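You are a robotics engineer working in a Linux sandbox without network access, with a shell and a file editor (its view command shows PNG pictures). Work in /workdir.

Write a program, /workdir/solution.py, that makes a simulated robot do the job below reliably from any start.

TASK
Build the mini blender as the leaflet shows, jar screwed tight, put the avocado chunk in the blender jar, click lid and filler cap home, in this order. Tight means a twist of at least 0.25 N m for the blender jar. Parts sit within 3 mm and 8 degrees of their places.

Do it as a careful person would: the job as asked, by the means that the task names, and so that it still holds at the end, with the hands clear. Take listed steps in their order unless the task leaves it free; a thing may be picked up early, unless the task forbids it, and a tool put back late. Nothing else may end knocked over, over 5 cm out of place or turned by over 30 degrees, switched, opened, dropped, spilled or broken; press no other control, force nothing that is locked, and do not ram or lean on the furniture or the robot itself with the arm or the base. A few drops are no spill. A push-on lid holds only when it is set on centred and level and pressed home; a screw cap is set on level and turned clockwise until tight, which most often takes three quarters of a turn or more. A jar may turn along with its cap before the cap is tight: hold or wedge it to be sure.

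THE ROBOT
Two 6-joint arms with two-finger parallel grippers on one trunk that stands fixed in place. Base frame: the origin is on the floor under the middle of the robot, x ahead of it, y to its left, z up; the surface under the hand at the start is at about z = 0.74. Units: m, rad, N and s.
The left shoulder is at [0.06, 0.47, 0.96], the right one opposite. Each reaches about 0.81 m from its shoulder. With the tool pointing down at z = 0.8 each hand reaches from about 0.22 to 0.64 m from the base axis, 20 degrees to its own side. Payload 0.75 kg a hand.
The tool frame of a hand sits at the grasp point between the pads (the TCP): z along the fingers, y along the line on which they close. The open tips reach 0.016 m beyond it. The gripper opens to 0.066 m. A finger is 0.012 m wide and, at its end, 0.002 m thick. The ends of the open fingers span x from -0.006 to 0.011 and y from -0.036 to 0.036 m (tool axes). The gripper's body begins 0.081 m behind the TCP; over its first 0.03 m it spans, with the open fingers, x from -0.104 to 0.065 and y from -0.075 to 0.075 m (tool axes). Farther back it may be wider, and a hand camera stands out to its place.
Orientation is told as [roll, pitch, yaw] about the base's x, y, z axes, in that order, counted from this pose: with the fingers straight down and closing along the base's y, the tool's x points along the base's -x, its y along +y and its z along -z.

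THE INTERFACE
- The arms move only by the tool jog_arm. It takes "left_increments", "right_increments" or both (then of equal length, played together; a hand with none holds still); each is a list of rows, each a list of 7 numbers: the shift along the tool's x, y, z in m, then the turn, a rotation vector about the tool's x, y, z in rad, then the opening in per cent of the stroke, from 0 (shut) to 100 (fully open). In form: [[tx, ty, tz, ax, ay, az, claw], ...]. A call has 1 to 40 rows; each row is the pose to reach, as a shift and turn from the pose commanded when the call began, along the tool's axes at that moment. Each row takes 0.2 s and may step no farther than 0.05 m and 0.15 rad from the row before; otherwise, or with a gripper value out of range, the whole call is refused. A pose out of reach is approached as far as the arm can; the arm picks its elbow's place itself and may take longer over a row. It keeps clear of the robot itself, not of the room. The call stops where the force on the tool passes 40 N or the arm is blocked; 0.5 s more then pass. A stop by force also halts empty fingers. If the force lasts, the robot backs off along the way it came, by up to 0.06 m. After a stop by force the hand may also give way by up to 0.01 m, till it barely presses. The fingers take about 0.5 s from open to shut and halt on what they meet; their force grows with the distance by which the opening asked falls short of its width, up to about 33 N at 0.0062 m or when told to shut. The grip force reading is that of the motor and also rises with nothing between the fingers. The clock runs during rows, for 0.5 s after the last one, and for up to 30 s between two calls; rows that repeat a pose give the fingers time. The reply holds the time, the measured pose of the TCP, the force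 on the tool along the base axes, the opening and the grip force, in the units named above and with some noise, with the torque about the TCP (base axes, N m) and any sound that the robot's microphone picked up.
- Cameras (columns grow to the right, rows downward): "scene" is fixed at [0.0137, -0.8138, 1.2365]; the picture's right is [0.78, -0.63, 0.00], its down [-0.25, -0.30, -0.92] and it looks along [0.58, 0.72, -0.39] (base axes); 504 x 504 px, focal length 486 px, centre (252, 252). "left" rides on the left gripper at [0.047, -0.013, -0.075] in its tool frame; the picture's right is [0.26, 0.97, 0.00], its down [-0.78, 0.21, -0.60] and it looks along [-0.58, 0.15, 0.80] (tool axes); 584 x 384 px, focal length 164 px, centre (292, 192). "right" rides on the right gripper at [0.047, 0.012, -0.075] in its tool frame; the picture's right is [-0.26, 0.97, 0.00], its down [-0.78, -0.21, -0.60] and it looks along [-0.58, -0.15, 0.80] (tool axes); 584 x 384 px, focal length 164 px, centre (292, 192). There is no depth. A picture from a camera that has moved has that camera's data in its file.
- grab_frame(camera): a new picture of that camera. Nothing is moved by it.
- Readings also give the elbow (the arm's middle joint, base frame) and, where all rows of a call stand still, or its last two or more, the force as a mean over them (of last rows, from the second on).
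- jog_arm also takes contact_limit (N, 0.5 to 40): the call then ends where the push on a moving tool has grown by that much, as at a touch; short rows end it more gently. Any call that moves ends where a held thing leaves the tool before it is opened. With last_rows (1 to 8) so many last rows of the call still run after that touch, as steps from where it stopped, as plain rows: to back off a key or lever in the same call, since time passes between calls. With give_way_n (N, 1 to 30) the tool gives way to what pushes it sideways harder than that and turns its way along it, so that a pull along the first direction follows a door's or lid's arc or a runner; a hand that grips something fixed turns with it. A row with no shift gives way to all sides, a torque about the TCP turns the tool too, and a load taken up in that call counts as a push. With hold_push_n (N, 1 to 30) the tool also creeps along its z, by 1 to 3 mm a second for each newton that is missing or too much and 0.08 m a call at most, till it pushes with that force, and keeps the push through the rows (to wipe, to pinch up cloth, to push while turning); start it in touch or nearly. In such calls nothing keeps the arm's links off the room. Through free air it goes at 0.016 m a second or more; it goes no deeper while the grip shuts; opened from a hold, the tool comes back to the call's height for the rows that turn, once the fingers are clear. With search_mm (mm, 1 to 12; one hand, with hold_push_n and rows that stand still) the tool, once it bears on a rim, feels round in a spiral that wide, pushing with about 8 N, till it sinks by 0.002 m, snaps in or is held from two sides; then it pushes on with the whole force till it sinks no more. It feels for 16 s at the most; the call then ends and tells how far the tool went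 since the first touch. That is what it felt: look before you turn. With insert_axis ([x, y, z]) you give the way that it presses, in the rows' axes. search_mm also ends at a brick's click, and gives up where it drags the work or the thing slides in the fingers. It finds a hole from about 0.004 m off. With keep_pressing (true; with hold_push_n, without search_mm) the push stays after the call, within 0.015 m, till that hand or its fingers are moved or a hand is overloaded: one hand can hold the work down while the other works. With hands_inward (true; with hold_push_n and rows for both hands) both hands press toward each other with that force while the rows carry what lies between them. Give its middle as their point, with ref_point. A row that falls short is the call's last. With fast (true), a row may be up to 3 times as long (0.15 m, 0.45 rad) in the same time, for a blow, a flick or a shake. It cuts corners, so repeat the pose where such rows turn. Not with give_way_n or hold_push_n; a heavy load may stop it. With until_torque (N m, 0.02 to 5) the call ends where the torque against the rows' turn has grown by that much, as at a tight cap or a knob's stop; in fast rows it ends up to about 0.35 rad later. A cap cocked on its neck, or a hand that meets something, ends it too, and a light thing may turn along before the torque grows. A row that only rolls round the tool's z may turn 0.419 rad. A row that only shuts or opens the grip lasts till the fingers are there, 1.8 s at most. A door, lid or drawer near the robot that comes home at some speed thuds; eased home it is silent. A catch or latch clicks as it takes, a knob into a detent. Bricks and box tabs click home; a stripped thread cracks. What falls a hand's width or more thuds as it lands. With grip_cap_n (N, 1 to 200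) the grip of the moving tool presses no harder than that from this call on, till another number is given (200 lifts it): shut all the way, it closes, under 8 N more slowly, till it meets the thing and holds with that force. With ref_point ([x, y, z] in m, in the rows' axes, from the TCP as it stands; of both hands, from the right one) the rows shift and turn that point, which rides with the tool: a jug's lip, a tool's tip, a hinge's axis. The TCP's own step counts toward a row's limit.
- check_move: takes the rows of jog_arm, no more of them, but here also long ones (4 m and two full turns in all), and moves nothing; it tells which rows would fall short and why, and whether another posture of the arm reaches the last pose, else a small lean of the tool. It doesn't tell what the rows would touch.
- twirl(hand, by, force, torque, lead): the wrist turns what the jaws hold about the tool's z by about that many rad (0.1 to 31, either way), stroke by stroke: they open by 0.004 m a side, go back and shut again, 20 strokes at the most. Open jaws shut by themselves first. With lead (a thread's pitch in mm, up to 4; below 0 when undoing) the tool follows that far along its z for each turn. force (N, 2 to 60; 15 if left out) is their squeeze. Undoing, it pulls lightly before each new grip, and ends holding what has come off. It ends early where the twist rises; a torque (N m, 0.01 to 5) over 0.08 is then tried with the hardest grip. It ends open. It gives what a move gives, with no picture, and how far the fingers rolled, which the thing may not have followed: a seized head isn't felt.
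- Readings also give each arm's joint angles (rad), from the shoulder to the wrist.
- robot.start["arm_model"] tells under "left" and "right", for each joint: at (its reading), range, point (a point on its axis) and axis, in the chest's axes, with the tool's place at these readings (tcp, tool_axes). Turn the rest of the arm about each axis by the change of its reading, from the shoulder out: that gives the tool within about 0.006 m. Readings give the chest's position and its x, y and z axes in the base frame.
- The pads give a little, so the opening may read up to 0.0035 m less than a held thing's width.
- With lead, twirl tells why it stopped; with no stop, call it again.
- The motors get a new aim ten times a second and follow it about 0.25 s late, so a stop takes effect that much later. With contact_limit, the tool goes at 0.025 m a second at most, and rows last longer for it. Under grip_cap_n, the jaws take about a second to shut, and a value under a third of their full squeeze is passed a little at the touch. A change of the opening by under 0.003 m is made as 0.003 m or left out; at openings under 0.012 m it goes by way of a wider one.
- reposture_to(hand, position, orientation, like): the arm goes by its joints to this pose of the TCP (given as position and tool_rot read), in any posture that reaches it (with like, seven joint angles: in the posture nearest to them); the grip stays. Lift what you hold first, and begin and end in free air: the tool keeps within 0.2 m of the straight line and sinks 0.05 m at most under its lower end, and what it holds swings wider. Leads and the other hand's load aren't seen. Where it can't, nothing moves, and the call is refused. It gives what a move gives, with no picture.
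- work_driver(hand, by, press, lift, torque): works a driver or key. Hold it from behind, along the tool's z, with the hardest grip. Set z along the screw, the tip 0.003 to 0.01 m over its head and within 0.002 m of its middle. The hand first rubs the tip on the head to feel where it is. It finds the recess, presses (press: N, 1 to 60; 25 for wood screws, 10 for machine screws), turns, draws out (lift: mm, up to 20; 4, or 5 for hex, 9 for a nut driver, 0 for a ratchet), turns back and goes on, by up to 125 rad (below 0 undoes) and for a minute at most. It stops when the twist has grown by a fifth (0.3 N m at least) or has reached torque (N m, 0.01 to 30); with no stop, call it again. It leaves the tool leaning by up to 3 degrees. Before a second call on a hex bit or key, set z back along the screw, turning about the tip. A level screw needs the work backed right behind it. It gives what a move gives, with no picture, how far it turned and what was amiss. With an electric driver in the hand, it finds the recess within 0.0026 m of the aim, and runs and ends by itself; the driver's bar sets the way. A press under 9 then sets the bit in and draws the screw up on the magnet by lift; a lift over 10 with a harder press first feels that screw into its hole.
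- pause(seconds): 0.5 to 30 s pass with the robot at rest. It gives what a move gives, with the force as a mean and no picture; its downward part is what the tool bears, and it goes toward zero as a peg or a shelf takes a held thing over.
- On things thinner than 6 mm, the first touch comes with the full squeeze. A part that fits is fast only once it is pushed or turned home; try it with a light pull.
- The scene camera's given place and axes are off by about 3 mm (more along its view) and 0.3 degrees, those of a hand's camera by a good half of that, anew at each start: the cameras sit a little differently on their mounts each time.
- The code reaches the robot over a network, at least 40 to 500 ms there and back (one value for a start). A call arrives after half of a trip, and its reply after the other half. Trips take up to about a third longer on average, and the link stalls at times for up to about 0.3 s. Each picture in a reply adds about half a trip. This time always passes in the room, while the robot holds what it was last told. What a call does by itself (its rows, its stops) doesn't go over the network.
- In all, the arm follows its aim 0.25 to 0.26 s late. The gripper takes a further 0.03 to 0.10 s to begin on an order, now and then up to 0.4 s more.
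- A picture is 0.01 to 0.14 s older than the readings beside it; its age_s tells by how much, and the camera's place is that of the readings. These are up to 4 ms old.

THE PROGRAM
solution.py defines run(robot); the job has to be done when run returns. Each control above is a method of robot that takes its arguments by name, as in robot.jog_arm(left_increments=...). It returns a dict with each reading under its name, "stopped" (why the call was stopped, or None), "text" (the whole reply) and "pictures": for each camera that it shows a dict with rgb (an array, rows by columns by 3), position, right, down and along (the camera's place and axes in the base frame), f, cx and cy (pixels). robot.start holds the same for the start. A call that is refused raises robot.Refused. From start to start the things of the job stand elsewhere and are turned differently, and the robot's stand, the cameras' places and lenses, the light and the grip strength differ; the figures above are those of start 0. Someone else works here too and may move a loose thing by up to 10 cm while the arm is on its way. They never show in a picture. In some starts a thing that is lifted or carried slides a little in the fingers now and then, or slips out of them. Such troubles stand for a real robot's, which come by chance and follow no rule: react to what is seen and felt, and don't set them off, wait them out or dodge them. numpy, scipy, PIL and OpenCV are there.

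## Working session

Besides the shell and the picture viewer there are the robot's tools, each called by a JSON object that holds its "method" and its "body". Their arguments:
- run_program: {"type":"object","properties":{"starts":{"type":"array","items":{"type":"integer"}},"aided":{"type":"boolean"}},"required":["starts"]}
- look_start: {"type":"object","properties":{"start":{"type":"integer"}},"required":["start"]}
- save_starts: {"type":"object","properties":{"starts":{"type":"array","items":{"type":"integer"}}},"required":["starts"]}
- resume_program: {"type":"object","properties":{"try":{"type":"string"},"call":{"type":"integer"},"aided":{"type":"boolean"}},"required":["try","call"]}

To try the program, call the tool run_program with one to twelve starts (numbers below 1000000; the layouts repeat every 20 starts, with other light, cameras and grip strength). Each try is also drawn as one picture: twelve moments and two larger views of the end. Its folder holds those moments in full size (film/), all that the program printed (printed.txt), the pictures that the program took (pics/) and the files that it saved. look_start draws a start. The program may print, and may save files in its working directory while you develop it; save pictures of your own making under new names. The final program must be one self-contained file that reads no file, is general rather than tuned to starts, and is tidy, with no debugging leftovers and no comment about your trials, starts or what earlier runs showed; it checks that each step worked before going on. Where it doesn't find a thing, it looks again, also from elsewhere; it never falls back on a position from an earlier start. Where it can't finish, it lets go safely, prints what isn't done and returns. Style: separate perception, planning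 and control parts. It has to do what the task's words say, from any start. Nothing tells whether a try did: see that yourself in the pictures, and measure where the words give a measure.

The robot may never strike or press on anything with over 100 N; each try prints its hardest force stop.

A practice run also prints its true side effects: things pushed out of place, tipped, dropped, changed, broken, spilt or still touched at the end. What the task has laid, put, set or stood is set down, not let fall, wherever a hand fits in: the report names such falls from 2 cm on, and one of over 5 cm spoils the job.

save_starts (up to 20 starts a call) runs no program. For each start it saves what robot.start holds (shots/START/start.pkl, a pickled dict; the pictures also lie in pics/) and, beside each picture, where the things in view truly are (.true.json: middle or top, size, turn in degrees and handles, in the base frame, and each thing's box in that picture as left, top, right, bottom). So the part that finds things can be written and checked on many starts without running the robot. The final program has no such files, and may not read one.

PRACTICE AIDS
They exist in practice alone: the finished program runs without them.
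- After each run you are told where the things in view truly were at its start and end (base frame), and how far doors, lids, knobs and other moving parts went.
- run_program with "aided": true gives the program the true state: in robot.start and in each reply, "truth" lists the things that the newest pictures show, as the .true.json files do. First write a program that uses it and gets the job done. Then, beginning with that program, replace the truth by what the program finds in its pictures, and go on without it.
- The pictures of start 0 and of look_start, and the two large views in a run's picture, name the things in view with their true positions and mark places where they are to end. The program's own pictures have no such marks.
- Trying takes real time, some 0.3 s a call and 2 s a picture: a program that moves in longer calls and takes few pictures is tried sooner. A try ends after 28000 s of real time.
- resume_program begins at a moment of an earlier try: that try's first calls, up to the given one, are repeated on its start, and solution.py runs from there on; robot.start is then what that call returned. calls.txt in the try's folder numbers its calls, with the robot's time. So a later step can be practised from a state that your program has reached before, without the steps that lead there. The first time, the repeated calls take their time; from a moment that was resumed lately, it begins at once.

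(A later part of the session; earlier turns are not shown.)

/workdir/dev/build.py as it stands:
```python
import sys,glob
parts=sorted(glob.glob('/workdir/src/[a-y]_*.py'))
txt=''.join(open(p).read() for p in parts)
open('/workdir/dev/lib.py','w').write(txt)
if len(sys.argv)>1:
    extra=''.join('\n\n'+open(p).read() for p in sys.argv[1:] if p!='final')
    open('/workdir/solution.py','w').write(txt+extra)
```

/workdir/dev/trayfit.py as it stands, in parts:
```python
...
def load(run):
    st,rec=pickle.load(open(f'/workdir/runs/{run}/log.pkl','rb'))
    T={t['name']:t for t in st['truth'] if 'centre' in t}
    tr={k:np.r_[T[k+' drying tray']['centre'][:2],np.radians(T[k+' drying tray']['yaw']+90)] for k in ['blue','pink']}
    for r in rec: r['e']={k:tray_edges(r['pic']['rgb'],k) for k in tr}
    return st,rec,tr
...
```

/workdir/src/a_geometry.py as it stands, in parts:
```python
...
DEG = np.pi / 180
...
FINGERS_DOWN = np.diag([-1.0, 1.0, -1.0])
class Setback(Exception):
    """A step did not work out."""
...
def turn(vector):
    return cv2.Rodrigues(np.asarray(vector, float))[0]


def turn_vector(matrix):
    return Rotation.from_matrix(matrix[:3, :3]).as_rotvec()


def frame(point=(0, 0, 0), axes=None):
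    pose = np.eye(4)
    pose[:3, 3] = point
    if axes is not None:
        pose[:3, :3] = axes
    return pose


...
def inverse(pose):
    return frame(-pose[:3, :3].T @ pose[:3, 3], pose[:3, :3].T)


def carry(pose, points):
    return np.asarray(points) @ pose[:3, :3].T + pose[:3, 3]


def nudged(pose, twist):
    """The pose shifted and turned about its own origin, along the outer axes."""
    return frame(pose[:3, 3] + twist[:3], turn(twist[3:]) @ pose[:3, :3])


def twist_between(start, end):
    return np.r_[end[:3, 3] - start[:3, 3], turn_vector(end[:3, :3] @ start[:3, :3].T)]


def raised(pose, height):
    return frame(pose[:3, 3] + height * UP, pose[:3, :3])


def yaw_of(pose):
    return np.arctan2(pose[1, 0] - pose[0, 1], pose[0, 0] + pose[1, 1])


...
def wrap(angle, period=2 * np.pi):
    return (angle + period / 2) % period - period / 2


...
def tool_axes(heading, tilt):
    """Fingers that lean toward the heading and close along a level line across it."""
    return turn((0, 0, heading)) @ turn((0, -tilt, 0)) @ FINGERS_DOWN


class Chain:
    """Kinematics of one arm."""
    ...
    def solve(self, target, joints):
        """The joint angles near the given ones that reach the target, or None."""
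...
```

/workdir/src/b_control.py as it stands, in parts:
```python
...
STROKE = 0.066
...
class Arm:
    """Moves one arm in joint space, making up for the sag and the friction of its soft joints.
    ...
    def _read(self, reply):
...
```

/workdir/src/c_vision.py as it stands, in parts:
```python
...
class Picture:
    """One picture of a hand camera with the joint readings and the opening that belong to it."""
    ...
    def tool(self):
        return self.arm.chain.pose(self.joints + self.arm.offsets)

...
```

```bash
cd /workdir/src; cat >> a_geometry.py <<'E'

    def stretch(self, target):
        """How far the wrist is from the shoulder with the tool at the target."""
        length = np.linalg.norm(self.tool[:3, 3] - self.points[4])
        return np.linalg.norm(carry(target, (0, 0, -length)) - self.shoulder)

    def posture(self, target):
        """Elbow-up joint angles for the target, clear of the limits and of a straight wrist, or None."""
        if self.stretch(target) > LONGEST_STRETCH:
            return None
        seed = self.home.copy()
        now, wanted = self.tool[:3, 3] - self.shoulder, target[:3, 3] - self.shoulder
        seed[0] += self.axes[0, 2] * wrap(np.arctan2(wanted[1], wanted[0]) - np.arctan2(now[1], now[0]))
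        seed[5] = wrap(seed[5] + self.axes[5, 2] * yaw_of(target @ inverse(self.pose(seed))))
        joints = self.solve(target, seed)
        if joints is None:
            return None
        joints[5] = wrap(joints[5])
        free = np.all((joints > self.limits[:, 0] + 0.1) & (joints < self.limits[:, 1] - 0.1))
        return joints if free and joints[4] > 0.3 else None
E
sed -i 's/^FINGERS_DOWN = .*/&\nLONGEST_STRETCH = 0.596/' a_geometry.py
cat >> b_control.py <<'E'

    @property
    def pose(self):
        return self.chain.pose(self.joints + self.offsets)

    def look(self):
        return Picture(self.robot.grab_frame(camera=self.side)["pictures"][self.side], self)

    def anchor(self):
        """Makes the commanded pose known: the middle of the dead bands round the present angles."""
        self.aim = self.joints + self.bands.mean(0)
        pose = self.chain.pose(self.aim)
        angles = Rotation.from_matrix(pose[:3, :3] @ FINGERS_DOWN).as_euler("xyz")
        like = np.insert(self.aim, 2, 0.0)
        self._read(self.robot.reposture_to(hand=self.side, position=pose[:3, 3].tolist(),
                                           orientation=angles.tolist(), like=like.tolist()))

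    def play(self, aims, **options):
        """Sends joint aims as rows and tells whether they all ran."""
        rows, last = [], self.aim
        for aim in aims:
            step = twist_between(self.chain.pose(last), self.chain.pose(aim))
            parts = int(max(np.linalg.norm(step[:3]) / 0.045, np.linalg.norm(step[3:]) / 0.135)) + 1
            rows += [last + (aim - last) * (k + 1) / parts for k in range(parts)]
            last = aim
        for first in range(0, len(rows), 40):
            chunk, back = rows[first:first + 40], inverse(self.chain.pose(self.aim))
            steps = [back @ self.chain.pose(aim) for aim in chunk]
            increments = [[*map(float, step[:3, 3]), *map(float, turn_vector(step)), float(self.claw)]
                          for step in steps]
            reply = self.robot.jog_arm(**{self.side + "_increments": increments}, **options)
            self._read(reply)
            self.aim = chunk[-1]
            TRACE.append((self.side, self.aim.copy(), self.joints.copy(), self.force, self.width, reply["stopped"]))
            if reply["stopped"]:
                print("stopped:", reply["stopped"])
                self.aim = self.joints + self.bands.mean(0)
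                return False
        return True

    def _lead(self, ways):
        """How far the aims must lie from the angles for each joint to go its way (1, -1, or 0 to stay)."""
        return self.bands.mean(0) + ways * (self.bands[1] - self.bands[0]) / 2

    def _learn(self, ways, before):
        lag = self.aim - self.joints
        moved = ways * (self.joints - before) > 1e-3
        for k in np.nonzero(ways)[0]:
            end = int(ways[k] > 0)
            if moved[k] or ways[k] * (lag[k] - self.bands[end, k]) > 0:
                self.bands[end, k] = lag[k]
                self.bands[1 - end, k] = lag[k] - ways[k] * max(self.bands[1, k] - self.bands[0, k], 2e-3)
        LAGS.append((self.side, self.joints.copy(), ways * moved, lag, self.width))

    def follow(self, path, learn=True):
        """Leads the joint readings along a path."""
        before, aims = self.joints, []
        for last, joints in zip([self.joints, *path], path):
            ways = np.sign(joints - last) * (np.abs(joints - last) > 1e-5)
            aims.append(joints + self._lead(ways))
        done = self.play(aims + aims[-1:])
        if done and learn:
            self._learn(ways * (ways * (path[-1] - before) > 2e-3), before)
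        return done

    def settle(self, goal, tries=4):
        """Nudges each joint that is off until its reading is at the goal."""
        for _ in range(tries):
            before, error = self.joints, goal - self.joints
            ways = np.sign(error) * (np.abs(error) > TOLERANCES)
            if not ways.any():
                break
            if self.play([np.where(ways, goal, before) + self._lead(ways)] * 2):
                self._learn(ways, before)

    def _eased(self, target, pace):
        step = twist_between(self.pose, target)
        count = int(max(np.linalg.norm(step[:3]) / pace, np.linalg.norm(step[3:]) / (4 * pace))) + 2
        return (1 - np.cos(np.pi * np.arange(1, count + 1) / count)) / 2

    def move(self, target, pace=0.02, tries=0, learn=True):
        """Goes to the target along a straight line, by about `pace` for each row."""
        start, joints, path = self.pose, self.joints + self.offsets, []
        step = twist_between(start, target)
        for share in self._eased(target, pace):
            joints = self.chain.solve(nudged(start, share * step), joints)
            if joints is None:
                raise Setback("a pose is out of reach")
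            path.append(joints - self.offsets)
        done = self.follow(path, learn)
        self.settle(path[-1], tries)
        return done

    def swing(self, target, pace=0.022, tries=0):
        """Goes to the target with all joints turning in step."""
        goal = self.chain.posture(target)
        if goal is None:
            raise Setback("a pose is out of reach")
        goal = goal - self.offsets
        count = int(max(np.abs(goal - self.joints).max() / (4 * pace), len(self._eased(target, pace)))) + 1
        shares = (1 - np.cos(np.pi * np.arange(1, count + 1) / count)) / 2
        done = self.follow([self.joints + share * (goal - self.joints) for share in shares])
        self.settle(goal, tries)
        return done

    def rest(self, rows=2, **options):
        """Lets every joint stand free in the middle of its dead band."""
        return self.play([self.joints + self.bands.mean(0)] * rows, **options)

    def set_fingers(self, width, squeeze=200):
        self.claw = float(np.clip(100 * width / STROKE, 0, 100))
        self.rest(5 if squeeze < 200 else 3, grip_cap_n=squeeze)
E
sed -i 's/^JOINT_STIFFNESS.*/&\nTOLERANCES = np.array([0.9, 0.9, 1.0, 2.0, 1.6, 4.0]) * 1e-3\nTRACE, LAGS = [], []/' b_control.py
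cat > ../dev/x_common.py <<'E'
import pickle
np.set_printoptions(precision=1,suppress=True,linewidth=200)
PICS=[]
def truth_of(rep): return {t['name']:t for t in rep.get('truth',[]) if 'centre' in t}
def snap(arm,tag):
    rep=arm.robot.grab_frame(camera=arm.side); d=rep['pictures'][arm.side]
    PICS.append((tag,arm.side,d,arm.reply,truth_of(rep))); p=Picture(d,arm); p.truth=truth_of(rep); return p
def dump(robot): pickle.dump((robot.start,PICS,TRACE,LAGS),open('log.pkl','wb'))
def radial(arm,p): d=np.asarray(p)-arm.chain.shoulder; return np.arctan2(d[1],d[0])
def reachable(arm,p,dyaw=0,tilt=0):
    for t in range(tilt,60,5):
        T=frame(p,tool_axes(radial(arm,p),t*DEG)@turn((0,0,-dyaw*DEG)))
        if arm.chain.stretch(T)<0.588 and arm.chain.posture(T) is not None: return T
E
cat > ../dev/x1.py <<'E'
def run(robot):
    A={h:Arm(robot,h) for h in ('left','right')}
    T=truth_of(robot.start); b=np.array(T['mini blender base']['centre'])
    try:
        for h,a in A.items():
            a.anchor()
        def park(a): a.swing(frame(a.chain.shoulder+(0.3,0,0.0),tool_axes(0,0)))
        park(A['right'])
        for h,names in (('left',['drive coupling','jar collar','sealing ring','spindle plate','blunt beater','speed knob']),('right',['filler cap','jar lid','avocado chunk','blender jar'])):
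            a=A[h]; tray=np.array(T[('blue' if h=='left' else 'pink')+' drying tray']['centre'])
            hz=0.0 if h=='left' else 0.03
            for d,dy,tl in [((0.04,0,0.19),0,0),((0.05,0.05,0.16),50,15),((0,-0.06,0.17),-60,0),((-0.05,0,0.13),100,0),((0.07,0,0.13),-110,10),((-0.08,0.03,0.2),0,30),((0,0,0.14),150,0)]:
                P=reachable(a,tray+d+(0,0,hz),dy,tl)
                if P is None: continue
                a.swing(P); snap(a,'tray')
            for n in names:
                if n not in T: continue
                c=np.array(T[n]['centre']); top=T[n]['foot_top_z'][1]
                for dz,dy,tl in [(0.04,0,0),(0.03,70,0),(0.03,-80,0),(0.035,0,25)]:
                    P=reachable(a,np.r_[c[:2],max(top+dz,0.80 if h=='left' else 0.8)],dy,tl)
                    if P is None: continue
                    if dz==0.04:
                        a.move(raised(a.pose,max(0,max(0.86,P[2,3])-a.pose[2,3])))
                        a.swing(raised(P,0.03))
                    n0=len(TRACE); a.swing(P,tries=4); print(n,len(TRACE)-n0,twist_between(a.pose,P)*1000,a.bands.T.ravel()*1000); snap(a,n)
            a.move(raised(a.pose,max(0,0.9-a.pose[2,3])))
            for d,dy,tl in [((0.021,0,0.93),0,0),((-0.05,0,0.88),-50,0),((0.021,0,0.87),0,0),((0.021,0,0.87),60,0),((0.021,0,0.87),-70,0),((-0.06,0,0.86),0,0),((0.021,0,0.92),150,0)]:
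                P=reachable(a,np.r_[b[:2],0]+d,dy*(-1 if h=='left' else 1),tl)
                if P is None: continue
                a.swing(P); snap(a,'base')
            a.move(raised(a.pose,0.03)); park(a)
    finally: dump(robot)
E
cd ..; python3 dev/build.py dev/x_common.py dev/x1.py
```

```text
(no output)
```

{"method": "run_program", "body": {"starts": [0,5,14], "aided": true}}

```text
start 0: the program ran to its end; ended at 581 s after 299 calls; force stops 0; side effects: none; picture: runs/010_start0/film.png
truly, at the start (base frame, m): jar collar middle [0.45, 0.147, 0.762], turned -30.0 degrees; spindle plate middle [0.545, 0.252, 0.758], turned -70.0 degrees; sealing ring middle [0.537, 0.145, 0.748], turned -90.0 degrees; drive coupling middle [0.37, 0.137, 0.751], turned -90.0 degrees; speed knob middle [0.456, 0.352, 0.748], turned -93.0 degrees; blunt beater middle [0.516, 0.349, 0.748], turned -112.0 degrees; blender jar middle [0.491, -0.255, 0.799], turned -91.0 degrees; avocado chunk middle [0.357, -0.167, 0.757], turned 114.0 degrees; blender jar top [0.491, -0.27, 0.759], turned 89.0 degrees; jar lid middle [0.396, -0.274, 0.755], turned -91.0 degrees; filler cap middle [0.316, -0.283, 0.754], turned -91.0 degrees; pink drying tray middle [0.416, -0.224, 0.746], turned -91.0 degrees; blue drying tray middle [0.455, 0.197, 0.747], turned -90.0 degrees; mini blender base middle [0.495, -0.028, 0.782], turned -90.0 degrees; yellow t-shirt middle [0.671, 0.233, 0.772], its own corners (two of the hem, then the upper outer ends) [[0.751, 0.237, 0.741], [0.679, 0.229, 0.741], [0.623, 0.331, 0.741], [0.727, 0.156, 0.741]], the middle of its top edge [0.588, 0.256, 0.746], 21% lying open
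truly, at the end (base frame, m): jar collar middle [0.45, 0.147, 0.762], turned -30.0 degrees; spindle plate middle [0.545, 0.252, 0.758], turned -70.0 degrees; sealing ring middle [0.537, 0.145, 0.748], turned -90.0 degrees; drive coupling middle [0.37, 0.137, 0.751], turned -90.0 degrees; speed knob middle [0.456, 0.352, 0.748], turned -93.0 degrees; blunt beater middle [0.516, 0.349, 0.748], turned -112.0 degrees; blender jar middle [0.489, -0.265, 0.799], turned -68.0 degrees; avocado chunk middle [0.357, -0.167, 0.757], turned 114.0 degrees; blender jar top [0.495, -0.279, 0.759], turned 112.0 degrees; jar lid middle [0.396, -0.273, 0.755], turned -91.0 degrees; filler cap middle [0.316, -0.283, 0.754], turned -91.0 degrees; pink drying tray middle [0.416, -0.224, 0.746], turned -91.0 degrees; hair towel middle [0.652, -0.511, 0.761], its own corners [[0.728, -0.435, 0.743], [0.66, -0.492, 0.743], [0.513, -0.457, 0.778], [0.616, -0.634, 0.746]], 28% lying open; blue drying tray middle [0.455, 0.197, 0.747], turned -90.0 degrees; brush cushion middle [0.533, -0.747, 0.746], turned -5.0 degrees; yellow t-shirt middle [0.671, 0.233, 0.772], its own corners (two of the hem, then the upper outer ends) [[0.751, 0.237, 0.741], [0.679, 0.229, 0.741], [0.623, 0.331, 0.741], [0.727, 0.156, 0.741]], the middle of its top edge [0.588, 0.256, 0.746], 21% lying open
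5 [-0.2 -0.3  0.1 -3.4  1.2  4. ] [ -3.7  -0.2 -33.9  -4.  -16.1  -4.4  -1.1   4.2   0.4   2.4  -2.9  -0.9]
blunt beater 5 [-0.6  0.4  0.1  0.5  1.9 -2.3] [ -2.4  -0.2 -36.   -5.1 -11.9  -0.4  -2.4   4.2  -0.5   1.5  -2.9   0.2]
blunt beater 5 [ 0.2 -0.3 -0.   0.5 -2.8  2.5] [ -1.3   1.7 -36.   -2.7 -13.6   0.8  -4.4  -1.   -1.2   1.5  -2.9   4.2]
blunt beater 5 [-0.7 -0.7 -0.3 -2.8  2.2  0.5] [ -1.3   1.7 -36.   -2.2 -20.6   0.8  -4.4  -1.2  -1.2   6.1   3.5   5.5]
blunt beater 5 [-0.5 -0.7 -0.4 -5.7  3.3  2.8] [ -2.3   1.7 -31.   -7.5 -20.6   0.1   0.7   2.7  -1.4   2.1  -7.   -5. ]
speed knob 5 [ 0.8  0.1  0.6 -0.   0.   0.5] [ -2.3   2.7 -30.1  -3.4  -9.6   2.7  -1.4   0.6  -1.8   3.3  -2.5   1.4]
speed knob 5 [-0.5 -0.5  0.2 -2.   4.   4.3] [ -2.3   2.7 -33.4  -3.4  -9.8   1.1  -2.4   3.8   2.6   4.6   0.6   5.6]
speed knob 5 [ 0.7 -0.6 -0.5 -3.  -8.7 -4.7] [ -2.3   2.7 -33.4  -3.   -8.5   0.5  -1.1   5.   -5.3  -3.3  -3.9   5.6]
filler cap 5 [ 0.2  0.7  0.4  1.2 -1.6  9.5] [ -2.5   1.  -23.7  -5.9 -11.2  -0.7  -2.6   6.1   2.    7.7 -11.1   1.6]
filler cap 5 [-0.5 -0.4 -0.4 -3.   3.3  4.2] [ -1.4   1.2 -23.7  -1.7 -10.   -1.5  -3.9  -1.1   1.1   7.4   0.2   2.2]
filler cap 5 [-0.4 -0.5  0.1 -1.4  1.4  0.2] [ -1.9   0.9 -21.4  -2.4 -10.   -1.4  -3.9   5.2   0.1   3.2  -4.2  -1. ]
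jar lid 5 [ 0.7  0.1  0.8  2.5 -4.3 -3.2] [ -1.    1.5 -27.3  -2.3 -15.4  -0.8  -2.5   5.2  -5.8   6.8  -2.2   2.8]
jar lid 5 [ 0.5  0.8  0.5 -0.4  2.   4.5] [ -0.8   2.5 -27.6  -1.  -11.6  -1.9  -4.   -2.   -3.6   9.    2.4   4.7]
jar lid 5 [-1.5  0.1  0.1 -7.8 -0.   9.6] [  1.4   3.4 -31.8  -1.  -11.2   0.1  -4.    0.   -1.8   3.3  -1.4   2.6]
avocado chunk 5 [-0.1  0.6 -0.2  0.  -2.8 -4.9] [  0.6   6.2 -30.2  -4.3 -13.3  -4.6  -1.7   0.3   1.3   3.9   0.2   2.8]
avocado chunk 5 [-0.3  0.6 -0.7 -1.8 -0.9  3.8] [  0.6   5.  -29.7  -4.1 -14.6  -1.7   0.6   4.2  -1.1   3.6  -1.1   2.8]
avocado chunk 5 [ 1.1 -0.5  0.4  2.8  0.5 -0.2] [ -5.5   0.3 -29.6  -4.1 -14.6  -2.5   2.    7.2   2.1   4.1 -10.3  -2.8]
blender jar 5 [-0.8 -0.7 -0.2 -3.1  6.3 -3.5] [ -3.7   2.2 -34.1  -8.9 -16.2  -1.3   1.    3.    5.1   7.1  -7.1   3.5]
blender jar 5 [ 0.3  0.5  0.2  2.2 -1.8 -1.7] [ -3.7   2.2 -30.9  -6.1 -11.4  -7.7   1.    3.7   1.5   7.4  -5.7   3.5]
blender jar 5 [ 0.5  0.3 -0.2  0.8 -4.4  0.3] [ -3.7   2.5 -30.9  -5.6 -11.4  -5.8  -0.3   4.1  -3.7   3.8  -8.4   2.3]
blender jar 5 [ 0.2  0.4 -0.1 -0.7  1.5 -0.5] [ -2.9   2.5 -28.6  -4.8 -11.1  -3.1   1.    3.1  -1.7   3.6  -6.5   0.2]

start 5: the program ran to its end; ended at 558 s after 284 calls; force stops 0; side effects: none; picture: runs/010_start5/film.png
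truly, at the start (base frame, m): jar collar middle [0.4, 0.247, 0.762], turned -30.0 degrees; spindle plate middle [0.495, 0.352, 0.758], turned -70.0 degrees; sealing ring middle [0.487, 0.245, 0.748], turned -90.0 degrees; drive coupling middle [0.32, 0.237, 0.751], turned -90.0 degrees; speed knob middle [0.342, 0.376, 0.752], turned 171.0 degrees; blunt beater middle [0.471, 0.443, 0.748], turned 91.0 degrees; blender jar middle [0.475, -0.165, 0.799], turned -92.0 degrees; avocado chunk middle [0.344, -0.073, 0.757], turned 113.0 degrees; blender jar top [0.474, -0.18, 0.759], turned 88.0 degrees; jar lid middle [0.379, -0.181, 0.755], turned -92.0 degrees; filler cap middle [0.299, -0.188, 0.754], turned -92.0 degrees; pink drying tray middle [0.401, -0.132, 0.746], turned -92.0 degrees; mini blender base middle [0.445, 0.072, 0.782], turned -90.0 degrees; blue drying tray middle [0.405, 0.297, 0.747], turned -90.0 degrees
truly, at the end (base frame, m): jar collar middle [0.4, 0.247, 0.762], turned -30.0 degrees; spindle plate middle [0.495, 0.352, 0.758], turned -70.0 degrees; sealing ring middle [0.487, 0.245, 0.748], turned -90.0 degrees; drive coupling middle [0.32, 0.237, 0.751], turned -90.0 degrees; speed knob middle [0.342, 0.376, 0.752], turned 171.0 degrees; blunt beater middle [0.471, 0.443, 0.748], turned 91.0 degrees; blender jar middle [0.48, -0.162, 0.799], turned -83.0 degrees; avocado chunk middle [0.344, -0.073, 0.757], turned 113.0 degrees; blender jar top [0.482, -0.177, 0.759], turned 97.0 degrees; jar lid middle [0.379, -0.181, 0.755], turned -92.0 degrees; filler cap middle [0.299, -0.188, 0.754], turned -92.0 degrees; blue drying tray middle [0.405, 0.297, 0.747], turned -90.0 degrees; brush cushion middle [0.484, -0.647, 0.746], turned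 -5.0 degrees; hair towel middle [0.602, -0.411, 0.761], its own corners [[0.678, -0.335, 0.743], [0.61, -0.392, 0.743], [0.463, -0.357, 0.778], [0.566, -0.534, 0.746]], 28% lying open; yellow t-shirt middle [0.621, 0.333, 0.771], its own corners (two of the hem, then the upper outer ends) [[0.701, 0.337, 0.741], [0.629, 0.329, 0.741], [0.573, 0.431, 0.741], [0.677, 0.256, 0.741]], the middle of its top edge [0.538, 0.356, 0.746], 21% lying open; brush frame middle [0.624, -0.646, 0.744], turned 2.0 degrees
4  -0.1   1.7   1.6  -5.2 -10.1] [ -4.2   2.1 -31.   -6.5 -12.   -2.2   2.8   6.6  -1.5   4.7  -3.1  12.4]
blunt beater 5 [-0.6  0.4 -0.   2.2  2.9  2.4] [ -0.5   3.6 -28.2  -4.4 -14.8   4.2  -2.4   6.6  -4.3   7.4  -2.6   6.4]
blunt beater 5 [-1.4  0.6 -0.6  0.8  1.8  1.1] [ -0.6   3.6 -28.2  -4.5 -10.5  -3.6  -2.4   7.8  -5.8   0.6  -5.4   6.5]
blunt beater 5 [-0.4  0.  -0.3 -0.2  2.  -6.9] [ -0.6   3.6 -28.2  -4.2 -10.5  -0.7  -2.4   7.8  -4.6  -1.8  -9.5   2.9]
speed knob 5 [-1.1  0.5  0.   0.9  9.2 -5.8] [ -3.5   2.5 -23.9  -5.2 -11.6  -0.9   0.8   4.5  -0.6   3.   -3.8   0.1]
speed knob 5 [-1.1  0.2 -0.4  0.9  4.4 -2. ] [ -3.    5.4 -23.9  -4.5 -11.6   0.7  -4.9  -1.6  -1.7   4.3  -0.6   6.4]
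speed knob 5 [ 1.3 -1.7  0.5 -3.4 -2.5 -1. ] [  2.1   6.6 -25.2  -0.7 -10.   -1.2  -0.8   5.1   1.8   4.1  -2.5   6.4]
filler cap 5 [-1.  -0.7 -0.5 -0.2  2.8 -3.3] [ -1.2   2.3 -21.8  -1.5 -14.3  -1.1  -5.3   4.9   0.2   4.   -1.9   0.1]
filler cap 5 [ 0.2  0.   0.5  1.5 -2.6  3.5] [ -0.1   2.6 -24.9  -6.2 -12.7  -1.1  -5.3   1.6   0.8   6.1   0.5   2.6]
filler cap 5 [-0.6 -1.2 -0.2 -5.3  0.8  5.5] [ -2.6   2.6 -24.9  -6.1 -13.3   0.6  -1.8   0.2   0.1   6.1  -1.4   4.7]
jar lid 5 [ 0.6  0.1  0.1 -2.8  0.1 -0.9] [ -2.5   2.6 -27.   -4.4 -19.2  -3.2  -1.8   4.    0.1   6.3   1.6   4.7]
jar lid 5 [-0.1  0.6  0.3  1.9  0.8  0.8] [ -1.8   3.2 -27.   -4.5  -6.7   2.4  -3.    1.6  -4.5  -2.5   1.4   6.4]
jar lid 5 [-1.6 -0.3 -1.2 -1.9  4.  -0.2] [ -1.4   3.2 -27.   -1.4 -11.2   2.4  -3.    3.2  -4.5   4.2   1.4   5.4]
avocado chunk 5 [ 0.3  0.6 -0.4  4.4 -0.7  3.8] [ -1.4   2.3 -29.8  -2.3 -16.3   2.5  -1.    3.2  -8.   -0.8  -3.    1.7]
avocado chunk 5 [-0.5 -1.1 -0.9 -3.3  1.3  2.6] [ -1.4   2.3 -33.7  -8.4 -18.7  -1.3  -1.    3.2   1.2   5.2  -5.8   1.7]
avocado chunk 2 [ 0.1  0.6  0.   1.8 -0.9 -1.4] [ -1.4   2.3 -33.7  -8.4 -18.7  -1.3  -1.    3.2  -0.4   5.2  -5.8   3.5]
avocado chunk 5 [ 0.6  1.1  1.6  9.5 -4.6  4.7] [  1.5   3.5 -30.9  -5.5 -18.7  -0.7   2.5   4.5  -5.6  -3.   -3.7  -1.7]
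blender jar 5 [ 0.1 -0.3  0.6 -2.4 -1.8  0.8] [ -1.1   2.2 -26.6  -0.3 -20.7 -12.6   0.7   2.7   5.4  10.5  -1.6   0.8]
blender jar 5 [ 1.1  0.3  0.6  1.7 -5.8  2.5] [ -1.1   2.2 -29.9  -7.9 -20.7  -8.9  -1.1   3.1  -1.2   0.8  -0.4   7.1]
blender jar 5 [-1.6 -1.2 -2.4 -5.1  4.8  0.5] [ -1.9   0.4 -29.9  -5.9 -14.2 -11.9  -1.1   3.1  -0.    8.7  -2.4   4.6]
blender jar 5 [-0.3 -0.2 -0.6 -3.   1.1 -2.1] [ -2.6   0.4 -29.9  -5.6 -17.1  -0.4   0.6   2.6  -1.3   2.6  -0.9   4.6]

start 14: the program ran to its end; ended at 552 s after 295 calls; force stops 0; side effects: none; picture: runs/010_start14/film.png
truly, at the start (base frame, m): jar collar middle [0.45, 0.247, 0.762], turned -30.0 degrees; spindle plate middle [0.545, 0.352, 0.758], turned -70.0 degrees; sealing ring middle [0.537, 0.245, 0.748], turned -90.0 degrees; drive coupling middle [0.37, 0.237, 0.751], turned -90.0 degrees; speed knob middle [0.47, 0.342, 0.753], turned -171.0 degrees; blunt beater middle [0.351, 0.444, 0.748], turned -51.0 degrees; blender jar middle [0.529, -0.16, 0.799], turned -89.0 degrees; avocado chunk middle [0.393, -0.075, 0.757], turned 116.0 degrees; blender jar top [0.529, -0.175, 0.759], turned 91.0 degrees; jar lid middle [0.434, -0.181, 0.755], turned -89.0 degrees; filler cap middle [0.354, -0.192, 0.754], turned -89.0 degrees; mini blender base middle [0.495, 0.072, 0.782], turned -90.0 degrees; blue drying tray middle [0.455, 0.297, 0.747], turned -90.0 degrees; pink drying tray middle [0.453, -0.131, 0.746], turned -89.0 degrees
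truly, at the end (base frame, m): jar collar middle [0.45, 0.247, 0.762], turned -30.0 degrees; spindle plate middle [0.545, 0.352, 0.758], turned -70.0 degrees; sealing ring middle [0.537, 0.245, 0.748], turned -90.0 degrees; drive coupling middle [0.382, 0.333, 0.751], turned -93.0 degrees; speed knob middle [0.47, 0.342, 0.753], turned -171.0 degrees; blunt beater middle [0.351, 0.444, 0.748], turned -51.0 degrees; blender jar middle [0.528, -0.178, 0.799], turned -49.0 degrees; avocado chunk middle [0.393, -0.075, 0.757], turned 116.0 degrees; blender jar top [0.538, -0.19, 0.759], turned 131.0 degrees; jar lid middle [0.434, -0.181, 0.755], turned -89.0 degrees; filler cap middle [0.354, -0.192, 0.754], turned -89.0 degrees; blue drying tray middle [0.455, 0.297, 0.747], turned -90.0 degrees; brush cushion middle [0.533, -0.647, 0.746], turned -5.0 degrees; hair towel middle [0.652, -0.411, 0.761], its own corners [[0.728, -0.335, 0.743], [0.66, -0.392, 0.743], [0.513, -0.357, 0.778], [0.616, -0.534, 0.746]], 28% lying open; yellow t-shirt middle [0.671, 0.333, 0.771], its own corners (two of the hem, then the upper outer ends) [[0.751, 0.337, 0.741], [0.679, 0.329, 0.741], [0.623, 0.431, 0.741], [0.727, 0.256, 0.741]], the middle of its top edge [0.588, 0.356, 0.746], 21% lying open; pink drying tray middle [0.453, -0.131, 0.746], turned -89.0 degrees
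ter 5 [ 1.1  0.1 -0.2 -0.6 -7.   7.2] [ -0.4   2.  -19.8  -2.7 -18.2  -1.2  -0.3   1.7  -3.2  -1.2  -2.2  -0.2]
blunt beater 5 [-0.2  0.1 -0.1  0.8  1.8 -3.1] [ -0.2   2.6 -19.8  -3.1 -13.1  -0.1  -0.6   1.4  -1.4   1.4  -2.2   3. ]
blunt beater 5 [ 0.2 -0.1  0.3 -3.  -0.3 -0.1] [  1.8   4.8 -21.7  -3.1 -13.1  -0.3  -2.3   1.4  -1.4   4.9  -1.8   9.2]
speed knob 5 [ 0.8  0.3  1.3  1.  -3.5  6.5] [ -2.    2.2 -32.6  -7.5 -12.4  -0.4  -2.3   3.8  -0.5   1.5  -5.5   6.7]
speed knob 5 [-1.  -0.8 -1.1 -3.   6.  -0.7] [ -2.    4.2 -29.7  -1.5 -13.4  -3.4  -2.8  -0.8  -0.4   1.6   0.    2. ]
speed knob 5 [-0.3  0.2  0.1  0.3  2.   3.3] [ -1.5   5.1 -30.2  -1.5 -13.4  -3.4  -4.5   0.1  -0.4   7.7  -3.2   2. ]
filler cap 5 [-1.2 -1.  -0.9 -2.   5.   1.8] [ -1.5   0.5 -32.   -5.3 -12.7   1.3  -1.4   3.3 -10.4   3.4  -0.1   2. ]
filler cap 5 [-0.6 -0.7  0.  -3.5  0.7  5.5] [ -1.5   0.7 -32.   -8.  -13.1   2.   -2.9   3.3   0.2   4.4  -0.6   4.9]
filler cap 5 [-1.2 -0.1 -1.   3.   4.  -1.5] [ -1.5   0.7 -32.   -3.  -11.6  -0.4   3.8   5.8  -0.6   4.4  -0.6   6.3]
jar lid 5 [ 0.4 -0.6  0.2 -4.  -3.1  2.2] [ -5.5   0.7 -31.3  -5.7 -15.4   0.   -8.1   5.8  -3.5   4.9 -10.6   6.3]
jar lid 5 [-0.1  0.4 -0.7  2.5 -1.3 -5.1] [ -5.5   0.7 -32.1  -6.9 -15.4  -0.5   1.1   3.1  -5.9   2.5  -5.5   0.8]
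jar lid 5 [-0.9  0.2 -0.2 -0.1  2.8 -3.1] [ -5.5   1.6 -33.   -6.9 -15.4   0.3  -0.8   5.1  -2.8   0.3  -5.5   1.3]
jar lid 5 [ 0.1 -0.1 -0.2 -0.6 -2.2 -2.7] [ -5.5   1.6 -30.4  -5.4 -11.9   0.6  -1.2   0.8  -9.2   0.4  -3.7   2.4]
avocado chunk 5 [-0.7  0.   0.1 -2.1 -0.9  1.6] [ -3.7   3.5 -36.8  -6.1 -14.4  -4.2  -0.1   1.9  -5.1   4.1  -1.3   2.4]
avocado chunk 5 [ 0.4 -0.1  0.9 -0.7 -2.7 -1.6] [ -3.9   3.5 -35.7 -10.5 -14.4  -2.4  -0.1   2.9  -3.9   4.1  -2.1  -0.1]
avocado chunk 5 [ 0.1 -0.5 -0.5  0.5  0.9 -2.6] [ -3.    2.4 -35.7  -7.8 -14.   -3.7   0.6   4.    0.5   5.1  -2.1   3.3]
avocado chunk 5 [-0.4 -0.2 -0.5 -1.3  1.1 -0.4] [ -3.    2.4 -35.1  -7.8  -8.8   0.1  -7.4   0.8  -4.8  -2.8   2.6   9.9]
blender jar 5 [-1.  -0.4 -1.1 -1.7  2.5  1.3] [ -2.1   2.4 -30.8  -9.7 -11.7   4.1  -7.4   4.8  -7.    1.8  -3.9   9.9]
blender jar 5 [-0.4  0.5 -4.5  0.8  5.3  1. ] [ -2.1   2.4 -38.5 -11.4  -5.8  -3.8  -7.3   6.   -4.2  -2.2  -6.2   9.9]
blender jar 5 [ 0.2 -0.5 -0.5 -1.5 -1.4  1. ] [ -2.1   2.4 -39.9 -13.1  -5.6  -0.6  -3.3   1.7  -6.3  -1.7  -2.3  -0.3]
blender jar 5 [-0.3 -0.3 -2.1  1.7  0.7 -1.9] [ -2.1   2.4 -39.4 -12.4  -8.9   2.8  -3.1   3.4  -7.4  -4.7  -2.9   6.9]
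```

```bash
cd /workdir; cat > /tmp/s.py <<'E'
import pickle,numpy as np
np.set_printoptions(precision=1,suppress=True,linewidth=220,formatter={'float':lambda v:'%6.1f'%v})
st,P,T,L=pickle.load(open('runs/010_start5/log.pkl','rb'))
for i in range(30,62):
    a,b=T[i-1],T[i]
    print(i,'daim',np.clip(1000*(b[1]-a[1]),-999,999),'dq',np.clip(1000*(b[2]-a[2]),-999,999),'lag',1000*(b[1]-b[2]))
E
python3 /tmp/s.py; sed -n 60,66p runs/010_start5/calls.txt | cut -c1-300
```

```text
30 daim [  -4.7  -21.9    6.8    2.9   -1.7   -7.0] dq [  -7.8   -1.4   -1.9   11.6    3.3  -14.2] lag [   1.8  -27.7  -10.9   -1.2    3.0    2.8]
31 daim [   8.8   -4.5    6.3  -11.0   -0.3   10.7] dq [   5.1   -3.1   -2.0   -9.0    2.0    9.8] lag [   5.5  -29.2   -2.7   -3.2    0.7    3.7]
32 daim [   1.4   -1.5    3.4    1.0   -4.0   -1.0] dq [   3.3   -2.4    1.2   -2.6   -0.8    2.9] lag [   3.6  -28.2   -0.5    0.4   -2.5   -0.2]
33 daim [  -4.1   43.2    8.2    2.0  -30.8  999.0] dq [  -0.2   19.0    7.6    1.6  -31.9  999.0] lag [  -0.3   -4.1    0.1    0.7   -1.4    2.8]
34 daim [  -1.9    3.1   -9.8   -2.0    4.7   -1.0] dq [  -0.9   -0.2    1.3   -2.2    0.5    1.5] lag [  -1.2   -0.7  -11.1    0.9    2.8    0.3]
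35 daim [  -1.0    3.4    1.3    3.9    0.5    1.5] dq [  -3.9    3.6   -1.6    4.1    1.2    1.4] lag [   1.7   -0.9   -8.2    0.7    2.0    0.4]
36 daim [   4.9  -13.6   -1.6   -2.0    1.2    1.4] dq [  -0.0   -0.0    0.0   -0.0   -0.0    0.0] lag [   6.6  -14.6   -9.7   -1.2    3.3    1.8]
37 daim [   2.9   -0.0    0.0   -0.0   -0.0    0.0] dq [   1.7   -0.0    0.1   -0.5    0.9   -4.0] lag [   7.9  -14.5   -9.8   -0.8    2.4    5.8]
38 daim [  -1.5   -0.5    1.3   -1.9   -1.0 -999.0] dq [   7.4   -5.4    4.9   -6.1   -3.0 -999.0] lag [  -0.9   -9.6  -13.4    3.4    4.3   -5.7]
39 daim [  -3.1   13.6   -9.8    2.0   -1.1   -6.5] dq [  -1.2    4.6   -5.2    0.0    0.5   -3.2] lag [  -2.9   -0.6  -18.1    5.4    2.7   -9.1]
40 daim [  -4.6  -13.8   19.7    4.6    0.5    5.9] dq [  -7.1    0.7    2.7    8.4    3.6   -5.6] lag [  -0.4  -15.1   -1.1    1.6   -0.3    2.5]
41 daim [  10.8    0.7  -18.1   -8.5   -4.2   -5.6] dq [   9.4    0.1   -6.8   -9.2    1.8    1.4] lag [   1.0  -14.5  -12.5    2.2   -6.3   -4.5]
42 daim [  -8.9    0.1   17.0    7.4   -4.9    1.4] dq [  -1.4   -0.3    0.9    1.5   -5.9   -0.3] lag [  -6.5  -14.1    3.6    8.2   -5.2   -2.8]
43 daim [   3.8 -110.5  -56.3    0.5  149.9   -7.0] dq [  -0.3  -96.2  -41.8    4.9  147.5   -6.5] lag [  -2.4  -28.4  -11.0    3.8   -2.9   -3.4]
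44 daim [-104.9  292.1 -340.1    1.5   72.6  999.0] dq [-104.8  269.4 -337.4    5.8   69.7  999.0] lag [  -2.5   -5.7  -13.7   -0.5    0.0    6.6]
45 daim [   7.5   47.0   33.3   -3.0  -73.2    3.8] dq [  -0.4   46.5   17.7    0.3  -67.2   10.1] lag [   5.4   -5.2    1.8   -3.7   -5.9    0.2]
46 daim [   4.4  -11.6  -17.3   -6.0    3.0  -15.7] dq [   9.4   -0.5   -0.3   -9.5   -1.2  -11.4] lag [   0.3  -16.3  -15.2   -0.1   -1.7   -4.0]
47 daim [  -7.9   12.1   -1.5   11.9   -1.2    9.3] dq [  -2.2    0.4   -1.2    7.1   -4.2    4.0] lag [  -5.4   -4.7  -15.4    4.7    1.2    1.3]
48 daim [  -2.9  -11.9    8.6   -8.4    3.5   -2.7] dq [  -6.8    0.1   -0.3   -3.6    2.1    2.1] lag [  -1.5  -16.7   -6.5   -0.1    2.6   -3.5]
49 daim [   5.9    0.1   -0.3    2.4    2.6    2.1] dq [   1.9   -0.2    1.2   -2.4    4.0    1.2] lag [   2.6  -16.3   -8.0    4.6    1.1   -2.5]
50 daim [   1.8    0.4   -8.5    3.3   -9.0  999.0] dq [   2.6    7.2  -11.5    5.3   -2.9  999.0] lag [   1.7  -23.2   -5.0    2.6   -4.9    0.3]
51 daim [  -1.2  -11.9   17.2   -4.8    2.5   -2.2] dq [  -0.3   -4.2   14.3   -1.0   -1.9    0.2] lag [   0.8  -30.9   -2.1   -1.2   -0.4   -2.1]
52 daim [  -0.3   -2.5  -17.2    1.9    4.5    0.2] dq [  -0.1   -3.1   -4.0   -0.0    7.1   -0.1] lag [   0.7  -30.3  -15.3    0.7   -3.0   -1.8]
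53 daim [  -0.1   12.8    6.6   -0.0   -7.1   -0.1] dq [  -0.1    0.9    3.1   -0.3  -17.9    0.0] lag [   0.6  -18.4  -11.8    1.0    7.8   -1.9]
54 daim [  -0.1    0.9   -6.5   -0.3   15.7    0.0] dq [   0.3   -0.4    0.3   -0.2   18.1    2.4] lag [   0.2  -17.1  -18.6    0.9    5.4   -4.3]
55 daim [  -0.0   -0.6    5.5   -2.4   -6.8 -999.0] dq [  -0.6   -1.5  -12.1   -2.9   -3.2 -999.0] lag [   0.8  -16.2   -1.0    1.3    1.8    1.7]
56 daim [  -0.3   12.8    8.2   -0.6   -1.6    7.7] dq [  -0.3   -0.6   13.4    0.6   -3.7    7.3] lag [   0.9   -2.8   -6.1    0.1    3.9    2.1]
57 daim [  -0.3    1.9  -16.5    0.6    4.1   -1.0] dq [  -0.2    4.8   -2.4    1.0    2.6   -2.7] lag [   0.7   -5.7  -20.1   -0.3    5.5    3.8]
58 daim [  -0.2  -27.5   -1.6    1.0   -1.0   -2.7] dq [   1.0   -0.1  -10.9    2.5    5.5   -3.4] lag [  -0.4  -33.1  -10.8   -1.7   -1.1    4.5]
59 daim [   1.0   -2.8   14.0   -2.9   -1.4    2.1] dq [  -0.3   -2.0   -0.2   -3.5    2.7    0.6] lag [   0.8  -34.0    3.4   -1.2   -5.2    6.0]
60 daim [  -0.3 -175.4  424.6    2.7 -684.9  999.0] dq [   0.2 -177.3  428.9    3.0 -689.0  999.0] lag [   0.3  -32.1   -0.9   -1.5   -1.1   -1.2]
61 daim [   0.2   28.3  -14.2   -1.9   10.7   -9.1] dq [  -0.5    5.0   -5.4   -2.8   12.4  -10.5] lag [   1.1   -8.9   -9.7   -0.6   -2.8    0.2]
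60 129.8 s jog_arm
61 131.4 s jog_arm
62 132.5 s jog_arm
63 133.6 s jog_arm
64 134.7 s jog_arm
65 135.7 s jog_arm
66 135.9 s grab_frame
```

```bash
cd /workdir; cat > dev/x2.py <<'E'
def run(robot):
    a=Arm(robot,'left'); a.anchor()
    np.set_printoptions(formatter={'float':lambda v:'%6.1f'%v})
    raw=lambda:np.array(a.reply['left_joint angles'])[Chain.JOINTS]
    try:
        a.swing(frame((0.40,0.1,0.9),tool_axes(-0.8,10*DEG)))
        q0=a.joints.copy(); r0=raw(); a0=a.aim.copy(); c=a.joints+a.bands.mean(0)
        def step(d,rows=2):
            a.play([c+np.array(d)*1e-3]*rows); print(np.array(d,float),'q',1000*(a.joints-q0),'raw',1000*(raw()-r0),a.reply['time_s'])
        for k in range(5): step([0]*6)
        for k in range(3):
            a._read(robot.pause(seconds=2)); print('pause',1000*(a.joints-q0),1000*(raw()-r0))
        for j,rng in ((0,10),(2,16),(4,12)):
            for v in list(np.arange(0,rng+1,2))+list(np.arange(rng,-rng-1,-2))+[0]:
                d=np.zeros(6); d[j]=v; step(d)
    finally: dump(robot)
E
python3 dev/build.py dev/x_common.py dev/x2.py
```

```text
(no output)
```

{"method": "run_program", "body": {"starts": [5], "aided": true}}

```text
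start 5: the program ran to its end; ended at 89 s after 76 calls; force stops 0; side effects: none; picture: runs/011_start5/film.png
truly, at the start (base frame, m): jar collar middle [0.4, 0.247, 0.762], turned -30.0 degrees; spindle plate middle [0.495, 0.352, 0.758], turned -70.0 degrees; sealing ring middle [0.487, 0.245, 0.748], turned -90.0 degrees; drive coupling middle [0.32, 0.237, 0.751], turned -90.0 degrees; speed knob middle [0.342, 0.376, 0.752], turned 171.0 degrees; blunt beater middle [0.471, 0.443, 0.748], turned 91.0 degrees; blender jar middle [0.475, -0.165, 0.799], turned -92.0 degrees; avocado chunk middle [0.344, -0.073, 0.757], turned 113.0 degrees; blender jar top [0.474, -0.18, 0.759], turned 88.0 degrees; jar lid middle [0.379, -0.181, 0.755], turned -92.0 degrees; filler cap middle [0.299, -0.188, 0.754], turned -92.0 degrees; pink drying tray middle [0.401, -0.132, 0.746], turned -92.0 degrees; mini blender base middle [0.445, 0.072, 0.782], turned -90.0 degrees; blue drying tray middle [0.405, 0.297, 0.747], turned -90.0 degrees
truly, at the end (base frame, m): jar collar middle [0.4, 0.247, 0.762], turned -30.0 degrees; spindle plate middle [0.495, 0.352, 0.758], turned -70.0 degrees; sealing ring middle [0.487, 0.245, 0.748], turned -90.0 degrees; drive coupling middle [0.32, 0.237, 0.751], turned -90.0 degrees; speed knob middle [0.342, 0.376, 0.752], turned 171.0 degrees; blunt beater middle [0.471, 0.443, 0.748], turned 91.0 degrees; blender jar middle [0.475, -0.165, 0.799], turned -92.0 degrees; avocado chunk middle [0.344, -0.073, 0.757], turned 113.0 degrees; blender jar top [0.474, -0.18, 0.759], turned 88.0 degrees; jar lid middle [0.379, -0.181, 0.755], turned -92.0 degrees; filler cap middle [0.299, -0.188, 0.754], turned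 -92.0 degrees; mini blender base middle [0.445, 0.072, 0.782], turned -90.0 degrees; blue drying tray middle [0.405, 0.297, 0.747], turned -90.0 degrees; pink drying tray middle [0.401, -0.132, 0.746], turned -92.0 degrees; yellow t-shirt middle [0.621, 0.333, 0.771], its own corners (two of the hem, then the upper outer ends) [[0.701, 0.337, 0.741], [0.629, 0.329, 0.741], [0.573, 0.431, 0.741], [0.677, 0.256, 0.741]], the middle of its top edge [0.538, 0.356, 0.746], 21% lying open
   -0.4    4.7] raw [   2.0   -5.0    2.0    2.0   -1.0    7.0] 71.0
[   0.0    0.0    0.0    0.0    8.0    0.0] q [  -0.7   -4.5   -0.3    7.7    1.7    3.2] raw [   2.0   -5.0    2.0    5.0    0.0    5.0] 72.1
[   0.0    0.0    0.0    0.0   10.0    0.0] q [  -0.8   -4.6    0.2    7.8    1.2    3.1] raw [   2.0   -5.0    2.0    5.0    0.0    5.0] 73.2
[   0.0    0.0    0.0    0.0   12.0    0.0] q [   0.0   -5.1    0.9    1.8   11.2    8.8] raw [   2.0   -5.0    2.0    2.0   11.0    9.0] 74.3
[   0.0    0.0    0.0    0.0   12.0    0.0] q [  -0.6   -5.2    1.0    3.5   11.1    5.5] raw [   2.0   -5.0    2.0    2.0   11.0    9.0] 75.4
[   0.0    0.0    0.0    0.0   10.0    0.0] q [  -0.4   -5.4    1.3    3.4   11.0    5.7] raw [   2.0   -5.0    2.0    2.0   11.0    9.0] 76.4
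[   0.0    0.0    0.0    0.0    8.0    0.0] q [  -0.3   -5.4    1.5    2.9    8.0    8.0] raw [   2.0   -5.0    2.0    0.0    7.0    9.0] 77.5
[   0.0    0.0    0.0    0.0    6.0    0.0] q [  -0.3   -5.2    1.1    3.3    8.1    5.9] raw [   2.0   -5.0    2.0    0.0    7.0    9.0] 78.6
[   0.0    0.0    0.0    0.0    4.0    0.0] q [  -0.3   -5.3    0.9    3.3    8.4    5.9] raw [   2.0   -5.0    2.0    0.0    7.0    9.0] 79.7
[   0.0    0.0    0.0    0.0    2.0    0.0] q [  -0.0   -4.2   -1.7    3.3    9.8    6.1] raw [   2.0   -5.0    2.0    0.0    7.0    9.0] 80.8
[   0.0    0.0    0.0    0.0    0.0    0.0] q [   0.2   -4.8   -0.8    2.9    7.6    7.5] raw [   2.0   -5.0    0.0    0.0    7.0    9.0] 81.8
[   0.0    0.0    0.0    0.0   -2.0    0.0] q [   0.2   -4.5   -1.7    2.9    8.2    7.5] raw [   2.0   -5.0    0.0    0.0    7.0    9.0] 82.9
[   0.0    0.0    0.0    0.0   -4.0    0.0] q [   0.4   -5.1   -0.8    2.6   -3.2    6.9] raw [   2.0   -5.0    0.0    2.0   -3.0    9.0] 84.0
[   0.0    0.0    0.0    0.0   -6.0    0.0] q [   0.6   -5.3   -0.4    2.6   -3.3    7.1] raw [   2.0   -5.0    0.0    2.0   -3.0    9.0] 85.1
[   0.0    0.0    0.0    0.0   -8.0    0.0] q [   0.6   -5.3   -0.4    2.6   -3.3    7.1] raw [   2.0   -5.0    0.0    2.0   -3.0    9.0] 86.2
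[   0.0    0.0    0.0    0.0  -10.0    0.0] q [   0.5   -4.6   -2.0    2.2   -1.4    9.2] raw [   2.0   -5.0    0.0    2.0   -3.0    9.0] 87.2
[   0.0    0.0    0.0    0.0  -12.0    0.0] q [   0.7   -4.4   -2.4    2.2   -1.2    9.4] raw [   2.0   -5.0    0.0    2.0   -3.0    9.0] 88.3
[   0.0    0.0    0.0    0.0    0.0    0.0] q [   1.1   -4.6   -2.1   -0.2   -1.3   11.0] raw [   2.0   -5.0    0.0    0.0   -3.0   10.0] 89.4
```

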